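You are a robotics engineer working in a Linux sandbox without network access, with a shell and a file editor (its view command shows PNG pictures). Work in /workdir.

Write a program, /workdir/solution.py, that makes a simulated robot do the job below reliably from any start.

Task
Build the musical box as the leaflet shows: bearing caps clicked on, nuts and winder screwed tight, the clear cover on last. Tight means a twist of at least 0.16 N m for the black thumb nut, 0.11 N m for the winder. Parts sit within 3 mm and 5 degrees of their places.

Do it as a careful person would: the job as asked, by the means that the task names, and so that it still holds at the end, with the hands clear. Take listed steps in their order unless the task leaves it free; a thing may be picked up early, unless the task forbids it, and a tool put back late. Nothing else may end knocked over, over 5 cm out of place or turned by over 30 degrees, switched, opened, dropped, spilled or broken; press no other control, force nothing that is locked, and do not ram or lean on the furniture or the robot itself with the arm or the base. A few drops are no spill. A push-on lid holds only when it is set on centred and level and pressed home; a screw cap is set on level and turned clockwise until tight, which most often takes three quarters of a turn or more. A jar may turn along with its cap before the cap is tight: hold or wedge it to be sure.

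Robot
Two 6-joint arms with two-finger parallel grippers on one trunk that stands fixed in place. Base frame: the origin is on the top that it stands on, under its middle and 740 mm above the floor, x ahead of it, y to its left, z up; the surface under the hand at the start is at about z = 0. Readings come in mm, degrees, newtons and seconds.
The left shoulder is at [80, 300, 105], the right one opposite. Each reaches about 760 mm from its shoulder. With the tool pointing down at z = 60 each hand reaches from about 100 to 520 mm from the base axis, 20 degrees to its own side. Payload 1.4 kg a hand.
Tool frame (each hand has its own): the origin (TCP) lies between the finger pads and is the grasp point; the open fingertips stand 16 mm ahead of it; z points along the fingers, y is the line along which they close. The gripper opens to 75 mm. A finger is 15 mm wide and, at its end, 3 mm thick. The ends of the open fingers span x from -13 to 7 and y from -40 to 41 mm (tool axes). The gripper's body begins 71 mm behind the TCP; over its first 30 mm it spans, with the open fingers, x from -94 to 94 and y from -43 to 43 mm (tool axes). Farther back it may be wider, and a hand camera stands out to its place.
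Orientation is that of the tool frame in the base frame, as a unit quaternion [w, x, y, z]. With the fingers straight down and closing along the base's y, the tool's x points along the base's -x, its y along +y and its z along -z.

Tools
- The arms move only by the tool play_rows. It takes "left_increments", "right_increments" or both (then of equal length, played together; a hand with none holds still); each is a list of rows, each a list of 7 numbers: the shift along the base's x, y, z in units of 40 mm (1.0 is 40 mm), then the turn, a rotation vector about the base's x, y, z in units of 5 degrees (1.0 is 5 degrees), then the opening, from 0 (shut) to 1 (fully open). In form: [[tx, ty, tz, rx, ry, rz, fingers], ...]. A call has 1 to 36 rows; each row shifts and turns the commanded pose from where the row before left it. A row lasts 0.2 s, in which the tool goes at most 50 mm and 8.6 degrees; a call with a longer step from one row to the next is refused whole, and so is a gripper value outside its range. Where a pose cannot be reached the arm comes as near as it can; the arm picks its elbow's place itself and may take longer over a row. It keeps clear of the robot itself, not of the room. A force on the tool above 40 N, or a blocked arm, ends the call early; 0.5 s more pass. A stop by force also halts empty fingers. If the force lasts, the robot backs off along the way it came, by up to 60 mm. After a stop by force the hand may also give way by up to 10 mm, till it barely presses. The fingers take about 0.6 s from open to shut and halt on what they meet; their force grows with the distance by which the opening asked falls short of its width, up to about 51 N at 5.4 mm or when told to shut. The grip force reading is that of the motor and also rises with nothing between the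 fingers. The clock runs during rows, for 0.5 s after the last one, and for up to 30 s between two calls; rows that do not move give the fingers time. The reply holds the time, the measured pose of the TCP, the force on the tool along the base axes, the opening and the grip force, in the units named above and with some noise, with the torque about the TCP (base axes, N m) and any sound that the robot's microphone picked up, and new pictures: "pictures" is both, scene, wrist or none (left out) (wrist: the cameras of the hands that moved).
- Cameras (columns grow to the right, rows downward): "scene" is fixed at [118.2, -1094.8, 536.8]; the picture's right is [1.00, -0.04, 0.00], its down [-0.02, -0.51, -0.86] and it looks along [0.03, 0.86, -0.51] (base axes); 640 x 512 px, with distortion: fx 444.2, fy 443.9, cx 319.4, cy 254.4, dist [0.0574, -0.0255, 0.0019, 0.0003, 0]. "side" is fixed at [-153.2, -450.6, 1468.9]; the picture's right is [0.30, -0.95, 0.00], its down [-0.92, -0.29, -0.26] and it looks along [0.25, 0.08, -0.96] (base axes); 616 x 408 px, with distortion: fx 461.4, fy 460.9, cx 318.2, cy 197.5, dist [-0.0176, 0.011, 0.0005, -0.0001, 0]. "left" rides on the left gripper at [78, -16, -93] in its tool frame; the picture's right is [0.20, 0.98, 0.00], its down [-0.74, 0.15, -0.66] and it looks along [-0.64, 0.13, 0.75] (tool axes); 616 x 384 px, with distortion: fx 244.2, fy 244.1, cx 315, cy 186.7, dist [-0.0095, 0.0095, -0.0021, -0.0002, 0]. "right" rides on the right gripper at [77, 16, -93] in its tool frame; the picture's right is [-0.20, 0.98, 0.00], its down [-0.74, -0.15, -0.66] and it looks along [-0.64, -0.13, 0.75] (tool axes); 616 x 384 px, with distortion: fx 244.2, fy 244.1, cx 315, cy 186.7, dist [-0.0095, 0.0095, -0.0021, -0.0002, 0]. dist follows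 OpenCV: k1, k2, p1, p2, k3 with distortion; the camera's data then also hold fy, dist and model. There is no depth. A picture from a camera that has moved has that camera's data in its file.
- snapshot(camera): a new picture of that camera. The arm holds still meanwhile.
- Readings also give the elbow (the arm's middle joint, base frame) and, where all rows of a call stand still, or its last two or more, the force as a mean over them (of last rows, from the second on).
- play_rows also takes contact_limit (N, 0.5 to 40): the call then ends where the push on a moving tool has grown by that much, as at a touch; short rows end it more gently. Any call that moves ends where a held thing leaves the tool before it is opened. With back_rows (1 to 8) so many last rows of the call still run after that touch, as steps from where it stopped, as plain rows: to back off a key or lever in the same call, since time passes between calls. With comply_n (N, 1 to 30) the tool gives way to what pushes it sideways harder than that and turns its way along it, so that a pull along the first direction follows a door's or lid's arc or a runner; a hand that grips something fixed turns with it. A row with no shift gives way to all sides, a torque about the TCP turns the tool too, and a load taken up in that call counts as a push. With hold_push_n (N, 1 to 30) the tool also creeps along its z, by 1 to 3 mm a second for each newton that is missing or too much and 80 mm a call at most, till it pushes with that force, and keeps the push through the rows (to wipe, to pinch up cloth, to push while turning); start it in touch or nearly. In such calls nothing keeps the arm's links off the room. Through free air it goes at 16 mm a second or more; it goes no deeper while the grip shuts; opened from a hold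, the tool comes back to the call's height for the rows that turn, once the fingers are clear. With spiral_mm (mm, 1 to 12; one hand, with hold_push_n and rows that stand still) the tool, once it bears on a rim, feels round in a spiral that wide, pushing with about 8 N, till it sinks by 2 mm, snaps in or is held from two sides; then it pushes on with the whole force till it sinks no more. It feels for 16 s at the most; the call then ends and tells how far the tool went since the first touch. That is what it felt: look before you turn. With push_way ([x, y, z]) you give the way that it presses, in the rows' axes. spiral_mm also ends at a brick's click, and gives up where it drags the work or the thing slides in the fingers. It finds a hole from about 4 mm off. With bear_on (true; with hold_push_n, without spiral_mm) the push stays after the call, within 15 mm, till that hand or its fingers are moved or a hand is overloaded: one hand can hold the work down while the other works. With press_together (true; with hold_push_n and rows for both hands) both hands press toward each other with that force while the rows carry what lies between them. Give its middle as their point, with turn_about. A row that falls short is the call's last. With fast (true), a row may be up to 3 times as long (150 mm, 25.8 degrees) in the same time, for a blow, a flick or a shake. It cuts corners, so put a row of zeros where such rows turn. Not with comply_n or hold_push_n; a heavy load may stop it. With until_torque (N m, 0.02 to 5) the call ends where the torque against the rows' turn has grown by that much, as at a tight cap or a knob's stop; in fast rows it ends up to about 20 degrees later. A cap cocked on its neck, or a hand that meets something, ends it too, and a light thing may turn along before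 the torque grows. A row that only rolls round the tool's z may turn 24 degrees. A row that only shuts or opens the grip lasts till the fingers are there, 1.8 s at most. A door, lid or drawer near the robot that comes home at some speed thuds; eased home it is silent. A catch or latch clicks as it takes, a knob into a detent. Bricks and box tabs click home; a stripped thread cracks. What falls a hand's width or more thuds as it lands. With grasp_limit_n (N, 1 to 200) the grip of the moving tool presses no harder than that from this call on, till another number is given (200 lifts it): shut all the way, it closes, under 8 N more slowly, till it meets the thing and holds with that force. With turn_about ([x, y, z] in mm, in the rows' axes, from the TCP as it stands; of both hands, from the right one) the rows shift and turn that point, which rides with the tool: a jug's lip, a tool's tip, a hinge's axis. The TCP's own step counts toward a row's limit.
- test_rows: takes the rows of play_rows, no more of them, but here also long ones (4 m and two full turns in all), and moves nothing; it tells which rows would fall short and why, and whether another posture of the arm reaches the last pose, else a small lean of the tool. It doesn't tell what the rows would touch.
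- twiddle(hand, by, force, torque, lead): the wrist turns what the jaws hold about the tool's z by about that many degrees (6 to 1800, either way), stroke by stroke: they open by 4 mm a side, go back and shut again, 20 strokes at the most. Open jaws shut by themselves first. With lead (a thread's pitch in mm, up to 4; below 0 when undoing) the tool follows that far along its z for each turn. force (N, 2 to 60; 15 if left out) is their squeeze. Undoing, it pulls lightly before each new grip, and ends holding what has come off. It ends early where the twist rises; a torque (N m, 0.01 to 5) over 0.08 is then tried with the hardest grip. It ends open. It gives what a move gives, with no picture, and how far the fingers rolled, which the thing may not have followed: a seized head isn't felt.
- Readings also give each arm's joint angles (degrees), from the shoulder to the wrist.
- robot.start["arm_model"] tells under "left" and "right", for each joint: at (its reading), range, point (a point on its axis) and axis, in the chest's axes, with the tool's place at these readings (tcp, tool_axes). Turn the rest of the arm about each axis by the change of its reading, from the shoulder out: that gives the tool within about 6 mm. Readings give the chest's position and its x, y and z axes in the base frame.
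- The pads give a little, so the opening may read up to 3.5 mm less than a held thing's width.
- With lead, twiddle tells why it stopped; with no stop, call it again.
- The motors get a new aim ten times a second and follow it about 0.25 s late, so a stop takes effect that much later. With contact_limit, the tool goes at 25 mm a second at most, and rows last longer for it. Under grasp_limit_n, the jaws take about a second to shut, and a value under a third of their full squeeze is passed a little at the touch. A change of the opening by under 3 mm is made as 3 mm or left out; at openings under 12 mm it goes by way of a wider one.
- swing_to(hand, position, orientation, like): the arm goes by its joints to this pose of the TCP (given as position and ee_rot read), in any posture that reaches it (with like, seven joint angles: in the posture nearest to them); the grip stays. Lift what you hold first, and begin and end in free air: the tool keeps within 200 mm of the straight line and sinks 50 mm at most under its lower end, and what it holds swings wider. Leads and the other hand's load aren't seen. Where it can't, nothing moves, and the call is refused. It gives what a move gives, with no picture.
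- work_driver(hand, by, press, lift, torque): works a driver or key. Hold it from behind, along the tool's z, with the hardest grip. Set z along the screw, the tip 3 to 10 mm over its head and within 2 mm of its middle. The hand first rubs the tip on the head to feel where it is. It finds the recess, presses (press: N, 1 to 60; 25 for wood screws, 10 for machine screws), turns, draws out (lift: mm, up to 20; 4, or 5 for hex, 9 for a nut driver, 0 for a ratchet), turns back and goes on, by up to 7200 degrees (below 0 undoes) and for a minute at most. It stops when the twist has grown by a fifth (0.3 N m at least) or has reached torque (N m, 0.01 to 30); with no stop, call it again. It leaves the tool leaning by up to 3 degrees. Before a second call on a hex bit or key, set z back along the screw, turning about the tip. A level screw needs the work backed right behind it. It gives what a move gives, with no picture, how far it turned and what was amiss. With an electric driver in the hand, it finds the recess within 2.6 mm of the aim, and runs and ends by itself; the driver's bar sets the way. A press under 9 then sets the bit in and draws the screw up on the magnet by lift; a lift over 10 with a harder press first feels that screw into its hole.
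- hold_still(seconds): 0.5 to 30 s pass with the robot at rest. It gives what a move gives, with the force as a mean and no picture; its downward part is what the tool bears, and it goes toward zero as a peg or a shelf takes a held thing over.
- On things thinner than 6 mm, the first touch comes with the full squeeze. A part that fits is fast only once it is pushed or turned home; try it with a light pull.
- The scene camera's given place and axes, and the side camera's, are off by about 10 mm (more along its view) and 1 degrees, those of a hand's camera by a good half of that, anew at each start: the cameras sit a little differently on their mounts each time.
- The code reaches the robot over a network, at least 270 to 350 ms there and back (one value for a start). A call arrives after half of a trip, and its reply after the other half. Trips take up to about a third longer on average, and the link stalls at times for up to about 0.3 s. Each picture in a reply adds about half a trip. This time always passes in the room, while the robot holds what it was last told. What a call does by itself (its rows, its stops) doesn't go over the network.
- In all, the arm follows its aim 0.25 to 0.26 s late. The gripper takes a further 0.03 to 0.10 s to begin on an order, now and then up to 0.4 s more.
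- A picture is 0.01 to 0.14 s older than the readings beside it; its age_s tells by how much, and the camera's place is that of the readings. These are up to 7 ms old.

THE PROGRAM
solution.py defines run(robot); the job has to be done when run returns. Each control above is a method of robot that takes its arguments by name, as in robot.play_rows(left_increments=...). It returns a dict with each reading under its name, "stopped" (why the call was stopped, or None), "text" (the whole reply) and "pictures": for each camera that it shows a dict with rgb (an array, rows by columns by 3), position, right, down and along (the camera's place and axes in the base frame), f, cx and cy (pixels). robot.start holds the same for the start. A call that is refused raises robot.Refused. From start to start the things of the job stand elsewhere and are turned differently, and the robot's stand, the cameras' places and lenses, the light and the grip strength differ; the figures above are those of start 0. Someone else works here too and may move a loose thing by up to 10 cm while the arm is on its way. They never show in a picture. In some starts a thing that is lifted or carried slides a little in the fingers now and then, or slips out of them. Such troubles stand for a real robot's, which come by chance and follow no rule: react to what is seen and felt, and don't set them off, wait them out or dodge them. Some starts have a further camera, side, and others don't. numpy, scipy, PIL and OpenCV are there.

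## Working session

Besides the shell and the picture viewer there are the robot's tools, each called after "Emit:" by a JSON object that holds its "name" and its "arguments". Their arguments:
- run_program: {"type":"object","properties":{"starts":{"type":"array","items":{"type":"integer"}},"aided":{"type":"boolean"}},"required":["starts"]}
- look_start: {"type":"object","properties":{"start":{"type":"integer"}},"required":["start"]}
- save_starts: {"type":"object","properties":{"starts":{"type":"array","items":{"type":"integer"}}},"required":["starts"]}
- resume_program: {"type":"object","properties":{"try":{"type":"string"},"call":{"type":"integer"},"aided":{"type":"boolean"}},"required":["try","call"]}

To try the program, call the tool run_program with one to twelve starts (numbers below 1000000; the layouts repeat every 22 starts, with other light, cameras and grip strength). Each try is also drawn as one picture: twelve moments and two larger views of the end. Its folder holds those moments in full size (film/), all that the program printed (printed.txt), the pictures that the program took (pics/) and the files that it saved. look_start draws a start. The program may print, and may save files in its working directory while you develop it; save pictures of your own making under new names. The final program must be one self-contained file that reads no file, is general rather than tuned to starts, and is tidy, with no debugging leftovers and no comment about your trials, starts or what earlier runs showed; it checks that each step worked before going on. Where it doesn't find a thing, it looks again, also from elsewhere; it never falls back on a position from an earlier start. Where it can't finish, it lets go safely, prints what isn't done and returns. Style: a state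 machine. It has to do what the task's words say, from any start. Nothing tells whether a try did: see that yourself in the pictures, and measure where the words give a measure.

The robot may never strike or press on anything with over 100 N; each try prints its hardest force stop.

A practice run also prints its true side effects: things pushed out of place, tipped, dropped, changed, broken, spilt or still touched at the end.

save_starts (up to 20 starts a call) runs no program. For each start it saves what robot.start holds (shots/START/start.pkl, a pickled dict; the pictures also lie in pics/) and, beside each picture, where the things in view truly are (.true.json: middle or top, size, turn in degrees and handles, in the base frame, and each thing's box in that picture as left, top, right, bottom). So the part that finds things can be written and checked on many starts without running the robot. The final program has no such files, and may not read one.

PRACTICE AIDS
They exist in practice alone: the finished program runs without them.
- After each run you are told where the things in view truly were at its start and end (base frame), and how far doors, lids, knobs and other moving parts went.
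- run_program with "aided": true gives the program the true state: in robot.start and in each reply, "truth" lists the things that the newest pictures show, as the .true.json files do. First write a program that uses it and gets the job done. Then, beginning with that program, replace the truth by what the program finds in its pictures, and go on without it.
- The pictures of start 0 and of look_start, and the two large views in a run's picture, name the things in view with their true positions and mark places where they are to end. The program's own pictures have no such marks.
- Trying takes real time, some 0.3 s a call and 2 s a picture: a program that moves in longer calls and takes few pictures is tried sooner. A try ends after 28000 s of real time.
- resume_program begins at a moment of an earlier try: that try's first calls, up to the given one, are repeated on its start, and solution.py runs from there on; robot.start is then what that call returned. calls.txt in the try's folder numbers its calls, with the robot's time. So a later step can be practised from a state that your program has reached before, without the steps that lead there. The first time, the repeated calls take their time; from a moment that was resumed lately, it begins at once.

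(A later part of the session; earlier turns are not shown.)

```bash
cd /workdir && cat src/j_hands.py
```

```text
# ---------------------------------------------------------------- handling

TOUCH, CLICK_FORCES, SNUG, PROUD = 5.0, (14, 25, 37), 0.08, 1.2


class Hands:
    """What the two arms can do with the parts. aim is the arm and the tool's pose of the latest attempt."""

    def __init__(self, belief, eyes, room):
        self.belief, self.eyes, self.room, self.aim, self.hindered = belief, eyes, room, None, False

    def move(self, arm, posture, **options):
        arm.follow(self.room.way(arm, posture), **options)

    def park(self, arm):
        if not arm.at(PARKED):
            self.move(arm, PARKED, rest=0)

    def travel(self, arm, T, alone=True):
        """Takes the tool to T through free air. Returns the picture from there."""
        if alone:
            self.park(self.room.other(arm))
        posture = self.belief.reading_for(arm, T)
        if leeway(posture) < 1:
            raise Shortfall("the arm does not reach there")
        self.move(arm, posture, look=True)
        return self.eyes.look(arm)

    def look_at(self, point, place, body, earlier):
        """One more picture of a point of a body, from elsewhere than the earlier ones, if it can by the arm that is at work."""
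        eyes = [self.belief.camera(picture)[:3, 3] for picture in earlier]
        for arm in sorted(self.room.arms, key=lambda arm: -np.abs(arm.joints - PARKED).max()):
            T = self.room.viewpoint(arm, point, place, 0, eyes, body)
            if T is not None:
                self.aim = (arm, T)
                return self.travel(arm, T)
        return None

    def creep(self, arm, T):
        """Takes the tool straight on to T, where nothing should be in the way. Returns the picture from there."""
        arm.glide(T, 5, contact_limit=TOUCH + 3, look=True)
        return self.eyes.look(arm)

    def lift(self, arm, height=HOVER):
        with contextlib.suppress(Shortfall):
            arm.glide(raised(arm.tool, height), look=True)
        return self.eyes.look(arm)

    @staticmethod
    def align(arm, T, tolerance):
        """Works the joints' friction off, till the pads are in line with T."""
        for _ in range(3):
            if np.linalg.norm(apply(inv(T) @ arm.tool, PAD)[:2] - PAD[:2]) > tolerance:
                arm.probe(T, 5, contact_limit=3 * TOUCH)

    def close_on(self, arm, body, leg):
        """Shuts the fingers; they draw the body into their middle, and leave it its other offsets."""
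        off = twist_of(inv(arm.tool) @ self.belief.where(body) @ leg.twin @ leg.grip.tool)
        arm.grip(0)
        if not arm.holds(leg.grip.width):
            raise Setback("the fingers did not close on it")
        self.belief.put(body, twist(off * (1, 0, 1, 0, 1, 0)) @ inv(leg.grip.tool), IN_HAND, arm)
        arm.load, arm.grasp = body, leg.grip

    @staticmethod
    def let_go(arm, by=7.0):
        arm.load = None
        arm.grip(arm.gap + by, rest=2)

    def take(self, body, leg):
        arm, eyes = leg.arm, self.eyes

        def at(height):
            T = body.T @ leg.twin @ leg.grip.tool
            return shift(*height * way_out(T)) @ T

        self.aim, arm.opening = (arm, at(0)), leg.grip.opening
        picture = self.travel(arm, at(HOVER))
        self.belief.loosen(body, ON_TABLE)
        eyes.watch(picture, body)
        eyes.see_around(picture, apply(at(0), PAD), 70, body)
        if Bulk(arm, at(0), arm.opening).clearance(self.room.obstacles(body)) < self.room.margin - 1.5:
            raise Setback("there is no room for the fingers")
        tips = apply(at(0), fingertips(arm.opening))
        floor = tips[:, 2].min()
        above = min(HOVER - 8, apply(body.T, body.shape.corners)[:, 2].max() + 5 - floor)
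        arm.glide(at(above), look=True)
        eyes.watch_again(arm, body)
        try:
            self.align(arm, at(above - 1), 1.2)
            if floor < 4.5 and not self.room.ground(tips, body).any():
                self.feel_table(arm, at(-floor - 7))
                eyes.watch_again(arm, body)
            if arm.probe(at(0), 5, contact_limit=TOUCH) and arm.tool[2, 3] > at(2.5)[2, 3]:
                raise Setback("the fingers met something on their way down")
            for _ in range(2):
                if arm.tool[2, 3] < at(-1.2)[2, 3]:
                    arm.probe(at(0), 5)
            self.close_on(arm, body, leg)
        except Setback:
            self.belief.lose(body)
            raise
        eyes.see_load(self.lift(arm, HOVER if floor < 25 else 1.5 * HOVER), body)

    def feel_table(self, arm, T):
        touched = arm.probe(T, 4, contact_limit=TOUCH, look=True)
        tip = lowest(arm.tool, fingertips(arm.gap))
        if touched and tip[2] > 5:
            raise Setback("the fingers met something on their way down")
        if touched:
            self.belief.feel(arm, tip, 0)

    def set_down(self, body, leg):
        """Puts the held body on the table. If it touches too early at two places running, it hangs lower than is believed."""
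        arm, belief = body.holder, self.belief

        def at(height):
            return raised(leg.release @ inv(body.T), height)

        self.aim = (arm, at(0))
        if self.eyes.see_load(self.travel(arm, at(20)), body) and not self.hindered:
            arm.glide(at(4), 10)
        arm.probe(at(-8), 2, contact_limit=TOUCH - 1)
        off = belief.where(body)[:3, 3] - leg.release[:3, 3]
        self.hindered = off[2] > 3 and not self.hindered
        if self.hindered:
            raise Setback("something is in the way of putting it down")
        belief.put(body, shift(*off[:2]) @ leg.rest, ON_TABLE)
        self.let_go(arm, 11)
        self.eyes.watch(self.lift(arm), body)

    def slide(self, body, arm, start, end):
        """Slides a body over the table with the shut fingers. Where it comes to lie has to be seen."""
        self.aim, arm.opening, planned = (arm, start), 0.0, inv(body.T) @ start
        self.eyes.see_around(self.travel(arm, raised(start, HOVER)), start[:3, 3], 70, None)
        start, way = body.T @ planned, end[:3, 3] - start[:3, 3]
        self.belief.lose(body)
        self.align(arm, raised(start, 12), 1.2)
        arm.probe(raised(start, -6), 3, contact_limit=TOUCH)
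        if arm.tool[2, 3] > start[2, 3] + 8:
            raise Setback("the fingers met something on their way down")
        body.last += way
        arm.probe(shift(*way) @ arm.tool, 2.5, hold_push_n=TOUCH - 1, push_way=[0, 0, -1])
        self.lift(arm)

    def hand_over(self, body, leg):
        giver, taker, belief = body.holder, leg.arm, self.belief

        def at(back):
            return belief.where(body) @ leg.twin @ leg.grip.tool @ shift(z=-back)

        self.aim = (giver, leg.release @ inv(body.T))
        self.eyes.see_load(self.travel(*self.aim), body)
        taker.opening = leg.grip.opening
        picture = self.travel(taker, at(STAND_OFF), alone=False)
        held = body.T
        try:
            belief.loosen(body, variance(*[1.5] * 6))
            self.eyes.see_lying(picture, body)
            self.eyes.see_lying(self.creep(taker, at(18)), body)
            self.align(taker, at(16), 0.8)
            taker.glide(at(0), 4, contact_limit=TOUCH)
            self.close_on(taker, body, leg)
        except Setback:
            belief.put(body, held, IN_HAND, giver)
            taker.grip(leg.grip.opening)
            taker.glide(taker.tool @ shift(z=-STAND_OFF))
            raise
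        self.let_go(giver)
        giver.glide(giver.tool @ shift(z=-STAND_OFF))
        self.park(giver)
        self.eyes.see_load(self.eyes.look(taker), body)

    def insert(self, body, step, leg):
        """Brings the held body down into its place and lets it go there."""
        arm, belief, eyes = body.holder, self.belief, self.eyes
        seat = inv(belief.base.T) @ leg.rest

        def at(height, x=0.0, y=step.beside):
            return belief.base.T @ shift(x, y + step.slant * height, height) @ seat @ inv(body.T)

        def off():
            return (inv(belief.base.T) @ belief.where(body) - seat)[:3, 3]

        def room_at(height):
            return Bulk(arm, at(height), (arm.gap + 5, arm.gap + 1)).clearance(self.room.obstacles(), least=2)

        def check(picture):
            return np.array([eyes.see_load(picture, body), eyes.see_base(picture)])

        def sink(height):
            """Goes straight down. Tells if the part was caught before that height."""
            return arm.probe(raised(arm.tool, height - off()[2]), 2.5, contact_limit=TOUCH + 1) and off()[2] > max(height + 2.2, enough)

        self.aim, enough = (arm, at(step.drop)), step.drop + 2.6
        belief.loosen(belief.base, NUDGED)
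        seen = check(self.travel(arm, at(step.over)))
        if room_at(step.drop) < self.room.margin - 2.5:
            raise Setback("the hand has no room there")
        self.align(arm, at(step.over - 1), 1.2)
        load_seen, base_seen = seen | check(self.creep(arm, at(step.entry + 5)))
        if not load_seen:
            arm.grasp = Grip(arm.grasp.tool, arm.grasp.width, fitting=False)
        if not (load_seen and base_seen):
            raise Setback("the way into its place is not to be seen")
        bottom = next((height for height in np.arange(step.drop) if room_at(height) > 0.5), step.drop)
        bottom = bottom if bottom > 6 else -3
        inside = max(bottom, step.entry - 5)
        self.align(arm, at(step.entry + 3), 0.5)
        caught = arm.probe(at(inside), 2, contact_limit=TOUCH + 1) and off()[2] > inside + 2.2
        for x, width in ((1.5, 4), (-1.5, 4), (3, 5), (-3, 5)):
            if caught and step.clicks:
                above = max(step.entry, off()[2]) + 2
                arm.glide(at(above + 1, x), 4)
                self.align(arm, at(above, x), 0.6)
            elif caught:
                arm.play(rest=2, hold_push_n=TOUCH + 1, spiral_mm=width, push_way=[0, 0, -1])
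            caught = off()[2] > max(bottom, 0) + 1.5 and sink(bottom)
            if not caught:
                break
        astray = np.linalg.norm(off()[:2]) > (2.6 if step.clicks else 5)
        if off()[2] > enough or astray and not (step.thread or arm.clicks):
            belief.loosen(body, 2 * IN_HAND)
            raise Setback("it does not go in")
        if step.clicks:
            self.push_home(arm, step, CLICK_FORCES[:2])
        elif step.beside:
            arm.probe(at(off()[2], y=-step.beside), 1, contact_limit=2 * TOUCH)
        elif bottom < 0 and off()[2] > PROUD and not step.thread:
            arm.jiggle(2, 3)
        belief.seat(body, raised(seat, max(0, off()[2])) if step.thread or step.catches else seat)
        self.let_go(arm, 14 if astray else 7)
        if astray and step.thread:
            belief.loosen(belief.base, ON_TABLE)
            raise Setback("it went down beside its place, or took the base along")

    @staticmethod
    def push_home(arm, step, forces=CLICK_FORCES):
        """Pushes down harder and harder, till there is a click. A push that no stop has ended is taken back."""
        for force in forces:
            deep = raised(arm.tool, -step.drop - 8 - force / 2)
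            if not arm.clicks and not arm.probe(deep, 2, contact_limit=force):
                arm.play([arm.reading], origin=arm.reading_for(deep))

    def press(self, body, step):
        """Presses a part that stands proud down with the fingertips."""
        seen, seated = (apply(T, body.shape.corners)[:, 2].max() for T in (body.seat, step.seat))
        self.belief.seat(body, step.seat)
        leg = next(picks(self.room, body, KINDS[body.name].twins, KINDS[body.name].presses), None)
        if leg is None:
            raise Setback("no hand can press it down")
        arm = leg.arm

        def at(height):
            return raised(self.belief.where(body) @ leg.twin @ leg.grip.tool, height)

        self.aim, arm.opening, arm.clicks = (arm, at(0)), leg.grip.opening, 0
        self.eyes.see_base(self.travel(arm, at(HOVER)))
        arm.glide(at(seen - seated + 8))
        self.align(arm, at(seen - seated + 7), 0.8)
        arm.probe(at(-5), 2, contact_limit=TOUCH)
        if step.clicks:
            self.push_home(arm, step)
        else:
            arm.jiggle(2.5, 6)
        return arm

    def screw(self, body, step):
        """Turns a part down its thread, stroke by stroke, till two slow strokes in a row meet its full twist."""
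        belief, thread = self.belief, step.thread
        arm, grip, low, high = self.room.stroke(body, belief.base.T @ step.seat)
        height, yaw = body.seat[2, 3] - step.seat[2, 3], bearing(body.seat[:, 0])

        def at(turned, above):
            return raised(belief.base.T @ step.seat @ turn(2, turned) @ grip.tool, above)

        def swing(start, end, per_row, sinking):
            yaws = np.linspace(start, end, math.ceil(abs(end - start) / per_row + 1e-6) + 1)[1:]
            return [arm.reading_for(at(y, height - sinking * (0.5 + (start - y) / 360 * thread.pitch))) for y in yaws]

        yaw = high - (high - yaw) % thread.period
        self.aim, arm.opening = (arm, at(yaw, height)), grip.opening
        seen = self.eyes.see_base(self.travel(arm, at(yaw, height + HOVER)))
        if not self.eyes.see_base(self.creep(arm, at(yaw, height + 13))) | seen:
            raise Setback("the way to it is not to be seen")
        self.align(arm, at(yaw, height + 12), 0.8)
        arm.glide(at(yaw, height), 5, contact_limit=TOUCH)
        arm.grip(0)
        origin, stops, drift = None, 0, 0.0
        for _ in range(30):
            if not arm.holds(grip.width):
                raise Setback("the fingers did not close on it")
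            stroke = swing(yaw, max(low, yaw - 80), 2.5, True) if stops else swing(yaw, low, 7.5, True)
            stopped = arm.play(stroke, origin=origin, until_torque=thread.torque if stops else SNUG, then=grip.opening)
            reached = high + 20 - (high + 20 - bearing((inv(at(0, 0) @ inv(grip.tool)) @ arm.tool @ inv(grip.tool))[:, 0])) % 360
            height = max(0.5, height - (yaw - reached) / 360 * thread.pitch)
            body.seat, stops = raised(step.seat @ turn(2, reached), height), stops + 1 if stopped else 0
            if stopped:
                arm.grip(grip.opening)
                if "torque" not in stopped:
                    raise Setback("the hand met something while turning it")
            if stops == 3:
                return arm
            yaw = high - (high - reached) % thread.period
            back = swing(reached, yaw, 22, False)
            if arm.play(back, 2, origin=None if stopped else raised(stroke[-1], 0.7 * drift), then=0, fast=True):
                raise Setback("the hand met something while turning back")
            origin, drift = back[-1], (arm.reading - back[-1])[2, 3]
        raise Setback("it does not get tight")

    def back_off(self, arm):
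        """Gets an arm clear after a setback; it keeps its load, and lets go of anything else."""
        if arm.load is None and arm.opening == 0 and arm.gap > 1.5:
            self.let_go(arm, 12)
        heights = [height for height in (HOVER, HOVER / 2) if self.room.freedom(arm, raised(arm.tool, height)) > 2]
        if heights and (arm.tool[2, 3] < 125 or Bulk(arm, arm.tool, arm.gap, arm.load).clearance(self.room.obstacles()) < 15):
            with contextlib.suppress(Shortfall):
                arm.probe(raised(arm.tool, heights[0]), 8)
        elif arm.load is not None:
            arm.play()
```

```bash
cd /workdir && cat src/h_find.py
```

```text
# ---------------------------------------------------------------- finding things

SIGHT = 430.0


class Stencil:
    """Points inside a thing as it lies, by their colours, and points just beside it: a quick test of many places."""

    def __init__(self, shape, colours, rest, yaws, step):
        self.rest, self.yaws, self.step, self.radius = rest, yaws, step, shape.radius
        self.thin, count = "wire" in colours, 48 if shape.radius > 100 else 22
        random, corners = np.random.default_rng(0), apply(rest, shape.corners)
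        self.top = corners[:, 2].max()
        heights = np.linspace(0, self.top, 12)[:, None]
        inside = {colour: [] for colour in colours}
        for k, solid in enumerate(shape.solids):
            if shape.colours[k] in inside:
                points = random.uniform(solid.min(0), np.minimum(solid.max(0), (999, 999, 100)), (4000, 3))
                points = points[shape.distances(points)[:, k] < 0][:math.ceil(6 * np.prod(np.sort(np.ptp(solid, axis=0))[1:]) / step ** 2)]
                above = shape.distances((points[:, None] + heights[1:] * rest[2, :3]).reshape(-1, 3))[:, :len(shape.solids)] < 0
                inside[shape.colours[k]].extend(points[~np.delete(above, k, 1).reshape(len(points), -1).any(1)])
        self.inside = {channel_of(colour): apply(rest, random.permutation(points)[:count]) for colour, points in inside.items()}
        self.middle = np.vstack(list(self.inside.values()))[:, 2].mean()
        points = random.uniform(corners.min(0) - 3 * step, corners.max(0) + 3 * step, (900, 3)) * (1, 1, 0)
        gaps = shape.distance(apply(inv(rest), points[:, None] + heights * Z).reshape(-1, 3)).reshape(900, 12).min(1) / step - self.thin
        self.beside = points[(gaps > 0.7) & (gaps < 2)][:count]

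    def best(self, picture, camera, clear, region):
        """The likeliest poses in a picture, with their scores.

        clear marks the pixels that show nothing known; region tells which places come into question."""
        view, eye = inv(camera), camera[:3, 3]
        along = np.arange(-SIGHT, SIGHT, self.step)
        places = np.stack(np.meshgrid(along + eye[0], along + eye[1], [0.0]), -1).reshape(-1, 3)
        places = places[(np.linalg.norm(places - eye, axis=1) < SIGHT + self.radius / 2) & region(places)]
        middles = apply(view, places + self.middle * Z)
        places, uv = (v[middles[:, 2] > 30] for v in (places, picture.pixels(middles)))
        level, wide = (int(np.clip(math.log2(size / 2), 0, 6)) for size in (self.step * (1 + 2 * self.thin), self.radius))
        tint = np.max([picture.read(uv, channel, wide) for channel in self.inside], 0)
        places = places[picture.inside(uv, -self.radius) & (tint > 0.03 - 0.02 * self.thin)]

        def share(points, channels, unseen, gain=1):
            uv = picture.pixels(apply(view, points))
            at = np.clip(np.rint(uv).astype(int), 0, (picture.width - 1, picture.height - 1))
            shown = picture.inside(uv, 0) & clear[at[..., 1], at[..., 0]]
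            value = np.minimum(1, gain * np.max([picture.read(uv, channel, level) for channel in channels], 0))
            return np.where(shown, value, 0.3 * unseen).sum(1) / np.where(shown, 1, 0.3).sum(1)

        score, yaws, gain = np.zeros(len(places)), np.zeros(len(places)), 4 if self.thin else 1
        for yaw in self.yaws:
            R = about(2, yaw)
            own = np.prod([share(places[:, None] + points @ R.T, [channel], 0, gain) for channel, points in self.inside.items()], 0)
            own **= 1 / len(self.inside)
            index = np.nonzero(own > np.maximum(score, 0.1))[0]
            beside = places[index, None] + self.beside @ R.T
            beside[..., 2] = self.top * ((places[index] - eye) @ R @ self.beside.T > 0)
            own = own[index] * (1 - share(beside, self.inside, 0.5, gain)) * (0.4 + 0.6 * share(beside, [channel_of("table")], 0.5))
            better = own > score[index]
            score[index[better]], yaws[index[better]] = own[better], yaw
        found = []
        while len(found) < 4 and score.max(initial=0) > 0.05:
            i = np.argmax(score)
            found.append((float(score[i]), flat(*places[i], yaws[i]) @ self.rest))
            score[np.linalg.norm(places - places[i], axis=1) < min(self.radius, 60)] = 0
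        return found


class Looks:
    """How to find one kind of thing.

    alike are turns at which it looks much the same from afar, heights tells how unsure its height is, least is the merit it needs."""

    def __init__(self, shape, colours, rests, yaws, step, alike=(), heights=0.0, least=0.25):
        self.shape, self.step, self.alike, self.least = shape, step, (0, *alike), least
        self.spread = variance(60, 60, *((heights, 1.5, 1.5) if heights else (0.3, 0.3, 0.3)), 7)
        self.stencils = [Stencil(shape, colours, rest, yaws, step) for rest in rests]


UPRIGHT = [np.eye(4)]
LOOKS = {"base": Looks(BASE, ["walnut", "brass"], UPRIGHT, range(0, 180, 10), 12, [180]),
         "leaflet": Looks(LEAFLET, ["steel"], UPRIGHT, range(-60, 61, 10), 16, least=0.15),
         "cover": Looks(COVER, ["wire"], UPRIGHT, range(0, 180, 6), 8, least=0.17),
         "comb": Looks(COMB, ["steel"], [shift(z=10)], range(0, 180, 15), 8, [180], 7),
         "bar": Looks(BAR, ["copper"], [shift(z=10)], range(0, 180, 10), 6, [], 7),
         "cylinder": Looks(CYLINDER, ["brass"], [shift(z=17.5)], range(0, 180, 10), 7, [180], 2.5),
         "barrel": Looks(BARREL, ["blue"], UPRIGHT, [0], 4),
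         "comb rest": Looks(COMB_REST, ["pine"], UPRIGHT, range(0, 90, 10), 7, [90], least=0.17),
         "cylinder rest": Looks(CYLINDER_REST, ["pine"], UPRIGHT, range(0, 180, 10), 7, least=0.2),
         "brake": Looks(BRAKE, ["red", "brass"], UPRIGHT, range(0, 180, 15), 3, least=0.2),
         "wheel": Looks(WHEEL, ["white"], UPRIGHT, [0], 3),
         "nut": Looks(NUT, ["black"], UPRIGHT, [0], 3),
         "winder": Looks(WINDER, ["steel"], [WINDER_LYING], range(0, 360, 24), 3, [120, 240]),
         "cap": Looks(CAP, ["steel"], [CAP_LYING], range(0, 360, 20), 2.5)}


def lying_at(camera, seen, shape, like):
    """The pose that lies as the pose like does, in the line of sight and the turn of a shape seen by a camera."""
    T, eye = camera @ seen, camera[:3, 3]
    R = about(2, spin_of(T[:3, :3] @ like[:3, :3].T)[2]) @ like[:3, :3]
    anchor = shape.centre * (shape.radius < 100)
    ray = apply(T, anchor) - eye
    return pose(R, eye + ray * (apply(like, anchor)[2] - eye[2]) / ray[2] - R @ anchor)


def coincide(shape, T, other, place):
    """Whether two placed shapes claim the same spot."""
    distance = np.linalg.norm(apply(T, shape.centre) - apply(place, other.centre))
    return distance < (shape.radius if shape is other else 10) or separation(shape, T, other, place) < -5


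class Finder:
    """Looks for things in pictures and enters them in the belief."""

    def __init__(self, belief):
        self.belief = belief

    def rate(self, body, picture, T):
        """Settles a guess on a picture. Returns its merit and the pose."""
        looks, best = LOOKS[body.name], (0.0, T)
        for pinned in (0.6 * looks.step, 0.3 * looks.step):
            self.belief.put(body, T, looks.spread)
            fit = self.belief.measure(picture, body, pinned)
            T, merit = lying_at(self.belief.camera(picture), fit.T, body.shape, T), fit.merit(on_table=True)
            best = (merit, T) if merit > best[0] else best
            if not 0.04 < merit < 0.4:
                break
        body.T = None
        return best

    def enter(self, body, T, first, pictures, merit):
        """Enters a body that was found in one picture, unless something else is there, and measures it in the others."""
        belief = self.belief
        if merit < LOOKS[body.name].least or any(other.holder is None and coincide(body.shape, T, other.shape, belief.where(other))
                                                 for other in belief.placed()):
            return
        belief.put(body, T, LOOKS[body.name].spread)
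        for picture in sorted(pictures, key=lambda picture: np.abs(picture.joints - first.joints).max()):
            if body.name != "leaflet" and np.linalg.norm(belief.camera(picture)[:3, 3] - body.T[:3, 3]) < SIGHT + body.shape.radius:
                fit = belief.measure(picture, body, 1.0 if picture is first else None)
                if fit.merit(on_table=True) > 0.6 * merit:
                    belief.learn(fit)

    def try_at(self, body, T, pictures):
        """Looks for a body at one pose."""
        views = sorted(((inv(self.belief.camera(picture)) @ T, picture) for picture in pictures), key=lambda view: np.linalg.norm(view[0][:3, 3]))
        rated = [(*self.rate(body, picture, T), picture) for seen, picture in views[:4] if Outline(picture, body.shape, seen, ()).share > 0.4]
        if rated:
            merit, T, picture = max(rated, key=lambda entry: entry[0])
            self.enter(body, T, picture, pictures, merit)

    def find(self, bodies, pictures, region):
        """Looks for those of the bodies whose places aren't known. The best fit takes a place first."""
        missing, rated = [body for body in bodies if body.T is None], []
        clear = [self.belief.unexplained(picture) for picture in pictures] if missing else []
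        for body in {body.name: body for body in missing}.values():
            looks, count = LOOKS[body.name], sum(other.name == body.name for other in missing)
            guesses = [(score, picture, T) for picture, mask in zip(pictures, clear) for stencil in looks.stencils
                       for score, T in stencil.best(picture, self.belief.camera(picture), mask, region)]
            good, sure, tries = [], [], 6 + 4 * count
            for _, picture, guess in sorted(guesses, key=lambda guess: -guess[0]):
                middle = apply(guess, body.shape.centre)
                if tries and len(sure) < count and all(np.linalg.norm(middle - place) > body.shape.radius for place in sure):
                    turned = [shift(*middle) @ turn(2, angle) @ shift(*-middle) @ guess for angle in looks.alike]
                    fits, tries = [(*self.rate(body, picture, T), body.name, picture) for T in turned], tries - 1
                    rated += fits
                    if max(fit[0] for fit in fits) > looks.least + 0.15:
                        (sure if any(np.linalg.norm(middle - place) < body.shape.radius for place in good) else good).append(middle)
        for merit, T, name, picture in sorted(rated, key=lambda entry: -entry[0]):
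            body = next((body for body in missing if body.name == name and body.T is None), None)
            if body is not None:
                self.enter(body, T, picture, pictures, merit)


class Table:
    """Where the table top has been seen bare."""

    CELL, CORNER, CELLS = 8.0, np.array([-100.0, -760.0]), (90, 150)

    def __init__(self, belief):
        self.belief, self.bare = belief, np.zeros(self.CELLS, np.uint8)
        self.points = np.c_[np.indices(self.CELLS).reshape(2, -1).T * self.CELL + self.CORNER, np.zeros(self.bare.size)]

    def note(self, picture):
        points = apply(inv(self.belief.camera(picture)), self.points)
        uv = picture.pixels(points)
        shown = np.nonzero((points[:, 2] > 30) & (np.linalg.norm(points, axis=1) < SIGHT) & picture.inside(uv))[0]
        self.bare.flat[shown[picture.read(uv[shown], channel_of("table")) > 0.6]] = 1

    def at(self, grid, points):
        index = np.clip(np.rint((points[..., :2] - self.CORNER) / self.CELL).astype(int), 0, np.subtract(self.CELLS, 1))
        return grid[index[..., 0], index[..., 1]]

    def holds(self, points):
        """Which of the points lie over the table."""
        broad, top = cv2.morphologyEx(self.bare, cv2.MORPH_OPEN, np.ones((5, 5), np.uint8)), np.zeros_like(self.bare)
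        if broad.any():
            cv2.fillConvexPoly(top, cv2.convexHull(cv2.findNonZero(broad)), 1)
        return self.at(cv2.dilate(top, np.ones((3, 3), np.uint8)), points) > 0

    def room(self, obstacles):
        """For each cell, how far it is from all but bare table."""
        free = cv2.morphologyEx(self.bare, cv2.MORPH_CLOSE, np.ones((2, 2), np.uint8), borderValue=0)
        for shape, T in obstacles:
            free.flat[np.min([shape.distance(apply(inv(T), self.points + z * Z)) for z in (2, 8, 16)], 0) < self.CELL / 2] = 0
        return cv2.distanceTransform(np.pad(free, 1), cv2.DIST_L2, 5)[1:-1, 1:-1] * self.CELL


# ---------------------------------------------------------------- seeking a part that may lie anyhow

TELLTALES = {"cylinder": "black", "cap": "steel", "comb": "steel", "bar": "copper", "nut": "black", "barrel": "blue",
             "winder": "steel", "brake": "red", "wheel": "white", "cover": "white"}
VIEW_ERROR = variance(0.5, 0.5, 0.5, 0.3, 0.3, 0.3)


def voxels(low, high, step):
    return np.stack(np.meshgrid(*(np.arange(a, b, step) for a, b in zip(low, high)), indexing="ij"), -1)


class Clues:
    """Where a picture shows a lost part's colours, and where nothing known accounts for them. The arms hide all that is in line with them."""

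    def __init__(self, room, picture, body):
        self.picture, self.view, self.others = picture, inv(room.belief.camera(picture)), room.belief.blockers(picture, body)
        rays = picture.rays(np.moveaxis(np.mgrid[:picture.height:2, :picture.width:2][::-1], 0, -1))
        depth, solid = np.full(len(rays), np.inf, np.float32), np.zeros(len(rays), int)
        for k, (shape, T) in enumerate(self.others + [(shape, self.view @ T) for shape, T in room.fixtures], 1):
            covered = np.flatnonzero(picture.silhouette(shape, T, whole=True)[::2, ::2])
            for at in np.array_split(covered, 1 + len(covered) // 2000):
                depths = depths_along(rays[at], shape, T, glass=True)
                solid[at] = np.where(depths.min(1) < depth[at], 100 * k + depths.argmin(1), solid[at])
                depth[at] = np.minimum(depths.min(1), depth[at])
        for bulk, first in ((room.bulk(picture.arm, picture.joints), Bulk.WRIST.stop), (room.parked(room.other(picture.arm)), 0)):
            for centre, radius in zip(apply(self.view, bulk.centres[first:]), Bulk.RADII[first:] + 15):
                depth[unit(rays) @ centre > math.sqrt(max(0, centre @ centre - radius ** 2))] = 0
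        self.depth, self.shown, self.news = self.spread_out(depth, cv2.erode), {}, {}
        for colour in set(body.shape.colours) - {""}:
            shown, usual = np.float32(picture.colour[..., COLOURS.index(colour)] / 127), np.zeros_like(depth)
            for k in np.unique(solid[solid > 0]):
                usual[solid == k] = np.percentile(shown[::2, ::2].flat[solid == k], 85)
            self.shown[colour], self.news[colour] = shown, np.maximum(0, shown - self.spread_out(usual, cv2.dilate))

    def spread_out(self, coarse, how):
        coarse = how(coarse.reshape(self.picture.rgb[::2, ::2].shape[:2]), np.ones((3, 3), np.uint8))
        return cv2.resize(coarse, self.picture.rgb.shape[1::-1], interpolation=cv2.INTER_NEAREST)

    def of(self, T):
        return self.picture, self.view @ T, self.others

    def project(self, points):
        """Which of some points show, their pixels, and the pixels to a mm there."""
        seen = apply(self.view, points)
        uv = self.picture.pixels(seen)
        index = np.nonzero((seen[:, 2] > 40) & (seen[:, 2] < SIGHT) & self.picture.inside(uv, 2))[0]
        at = np.rint(uv[index]).astype(int)
        bare = seen[index, 2] < self.depth[at[:, 1], at[:, 0]] + 2
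        return index[bare], at[bare], self.picture.K[0, 0] / seen[index[bare], 2]


def box_sums(image, at, half):
    """The sums and areas of an image's squares round some pixels."""
    (x0, y0), (x1, y1) = (np.clip(np.rint(at + 0.5 + side * (half[:, None] + 0.5)).astype(int), 0, image.shape[::-1]).T for side in (-1, 1))
    sums = cv2.integral(image)
    return np.array([sums[y1, x1] - sums[y0, x1] - sums[y1, x0] + sums[y0, x0], (x1 - x0) * (y1 - y0)])


class Seeker:
    """Finds one part from the clues of several pictures, on whatever it has come to lie and whichever way up."""

    def __init__(self, room, body):
        self.room, self.body, self.shape, self.kind = room, body, body.shape, KINDS[body.name]
        self.random, self.colour = np.random.default_rng(0), TELLTALES[body.name]
        points = self.shape.points
        self.outline = self.random.permutation(points[self.shape.colours[self.shape.owner] != ""])[:90]
        self.telltale = points[self.shape.colours[self.shape.owner] == self.colour]
        extents = np.sort(np.ptp(self.telltale, axis=0))
        self.inner, self.outer = max(3.0, 0.25 * extents[1]), 0.65 * np.linalg.norm(extents)
        self.height = max(apply(lie, self.telltale)[:, 2].mean() for lie in self.kind.lies)

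    def places(self, low, high, step):
        """Points over the table between two corners, but for those over the fixtures."""
        feet = voxels((*low, 5), (*high, 6), step).reshape(-1, 3)
        feet = feet[self.room.table.holds(feet)]
        for shape, T in self.room.fixtures:
            feet = feet[shape.distance(apply(inv(T), feet)) > 0]
        return (feet[:, None] + np.arange(-2, 120, step)[:, None] * Z).reshape(-1, 3)

    def spot(self, clues, points, passed=()):
        """The one of some points at which the pictures agree best on a new patch of the telltale colour; or None.

        It is not near any of the passed ones."""
        total, count, least = np.zeros(len(points)), np.zeros(len(points)), np.ones(len(points))
        for clue in clues:
            index, at, scale = clue.project(points)
            middle, near, far = (box_sums(clue.news[self.colour], at, size * scale) for size in (self.inner, self.outer, 1.5 * self.outer))
            total[index] += middle[0] / middle[1] - (far[0] - near[0]) / (far[1] - near[1] + 1)
            least[index] = np.minimum(least[index], np.divide(*box_sums(clue.shown[self.colour], at, self.inner * scale)))
            count[index] += 1
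        score = total / (count + 1) * np.minimum(1, least / 0.35)
        for place in passed:
            score[np.linalg.norm(points - place, axis=1) < self.outer + 10] = 0
        best = np.nonzero(score > max(0.06, 0.2 * score.max(initial=0)))[0]
        height = self.room.distance(points[best], self.body)
        score = score[best] * (height > 0) * np.exp(-np.maximum(0, height - self.height) / 8)
        return points[best[np.argmax(score)]] if score.max(initial=0) > 0.06 else None

    def occupancy(self, clues, points, step):
        """How much each point looks filled by the part in all pictures that show it, -1 to 1."""
        total, count, least = np.zeros(len(points)), np.zeros(len(points)), np.ones(len(points))
        for clue in clues:
            index, at, scale = clue.project(points)
            size = 1 + 2 * math.ceil(0.4 * step * np.median(np.r_[scale, 1]))
            image = np.max(list(clue.news.values()), 0) + np.max(list(clue.shown.values()), 0) - 1
            value = cv2.blur(cv2.dilate(image, np.ones((size, size), np.uint8)), (size, size))[at[:, 1], at[:, 0]]
            total[index], count[index], least[index] = total[index] + value, count[index] + 1, np.minimum(least[index], value)
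        field = (total + least * count) / (2 * count + 0.5)
        free = field > -0.3
        field[free] = np.minimum(field[free], 1 + 2 * self.room.distance(points[free], self.body) / step)
        return np.maximum(field, -1)

    def guesses(self, clues, point):
        """Poses in which the part fills what the pictures leave for it at a point: some for each way to lie, flat or tilted."""
        radius, random, found = self.shape.radius, self.random, []
        step, corner = max(1.2, radius / 16), point - 2 * radius
        grid = voxels(corner, point + 2 * radius, step)
        field = self.occupancy(clues, grid.reshape(-1, 3), step).reshape(grid.shape[:3])
        outline, telltale = self.outline - self.shape.centre, self.telltale - self.shape.centre

        def rate(R, middle):
            index = np.rint((outline @ np.swapaxes(R, 1, 2) + (middle - corner)[:, None]) / step).astype(int)
            return field[tuple(np.clip(index, 0, np.subtract(field.shape, 1)).T)].mean(0) - 0.1 * (middle[:, 2] - point[2]) / radius

        for lie, tilt in itertools.product(self.kind.lies, (0, 1)):
            R = spin(random.normal(0, 25 * tilt, (4000, 3))) @ spin(random.uniform(0, 360, (4000, 1)) * Z) @ lie[:3, :3]
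            inward = telltale.mean(0) + random.random((4000, 1)) * (random.choice(telltale, 4000) - telltale.mean(0))
            middle = point - np.einsum("kij,kj->ki", R, inward) + random.normal(0, 2, (4000, 3))
            best = np.argsort(-rate(R, middle))[:200]
            R, middle = R[best], middle[best]
            scores = rate(R, middle)
            for size in np.geomspace(2.5, 0.4, 50) * step:
                turned = spin(random.normal(0, 60 * size / radius, (200, 3)) * (tilt, tilt, 1)) @ R
                moved = middle + random.normal(0, 0.7 * size, (200, 3))
                new = rate(turned, moved)
                R[new > scores], middle[new > scores], scores = turned[new > scores], moved[new > scores], np.maximum(scores, new)
            poses = [(scores[i], pose(R[i], middle[i] - R[i] @ self.shape.centre)) for i in np.argsort(-scores)]
            for _ in range(4):
                found += poses[:1]
                poses = [(score, T) for score, T in poses if self.unlike(T, found[-1][1]) > 0.3 * radius]
        found.sort(key=lambda entry: -entry[0])
        return [T for score, T in found if score > found[0][0] - 0.35]

    def unlike(self, a, b):
        """How many mm the part's points are apart in two poses, in its nearest twin turn."""
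        points, twins = np.c_[self.outline[:20], np.ones(20)].T, self.kind.twins
        return np.linalg.norm((a @ twins - b) @ points, axis=1).mean(1).min()

    def lying_flat(self, T):
        """The pose near T in which the part lies flat on what is under it, or None."""
        ups = np.array([(T @ twin)[:3, :3] @ lie[2, :3] for twin in self.kind.twins for lie in self.kind.lies])
        up, middle = ups[np.argmax(ups[:, 2])], apply(T, self.shape.centre)
        level = shift(*middle) @ pose(spin(np.degrees(np.cross(up, Z)))) @ shift(*-middle) @ T
        points = apply(level, self.shape.probes)
        level = raised(level, (self.room.ground(points + 3 * Z, self.body) - points[:, 2]).max())
        return level if up[2] > 0.97 and self.unlike(T, level) < 2.5 else None

    def rate(self, clues, guess):
        """Settles a guess on the pictures. Returns its merit, the pose, and whether that is a flat one."""
        size = max(1.5, self.shape.radius / 16)
        spread = variance(*[size] * 3, *[75 * size / self.shape.radius] * 3)
        move, fits = settle(self.shape, spread, VIEW_ERROR, *[clue.of(guess) for clue in clues])
        T, merits = guess @ twist(move), sorted(fit.merit() for fit in fits if fit.share > 0.15)
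        level, merit = self.lying_flat(T), sum(merits) / (len(merits) + 0.3)
        if level is not None:
            return merit, level, True
        points = apply(T, self.shape.probes)
        gaps = self.room.distance(points, self.body)
        leans = (gaps[gaps < points[:, 2] - 0.01] < 3).any()
        return merit * (0.9 if leans else 0.7) * (0.6 + 0.4 * math.exp(-(gaps.min() / 3) ** 2)), T, False

    def enter(self, clues, point):
        """Enters the part in the belief if it lies at a point. Tells if it does."""
        merit, T, level = max((self.rate(clues, guess) for guess in self.guesses(clues, point)), key=lambda entry: entry[0])
        if merit > 0.55 * LOOKS[self.body.name].least:
            self.room.belief.put(self.body, T, variance(1, 1, 0.3, 0.3, 0.3, 3) if level else variance(1, 1, 1, 3, 3, 3))
        return self.body.T is not None
```

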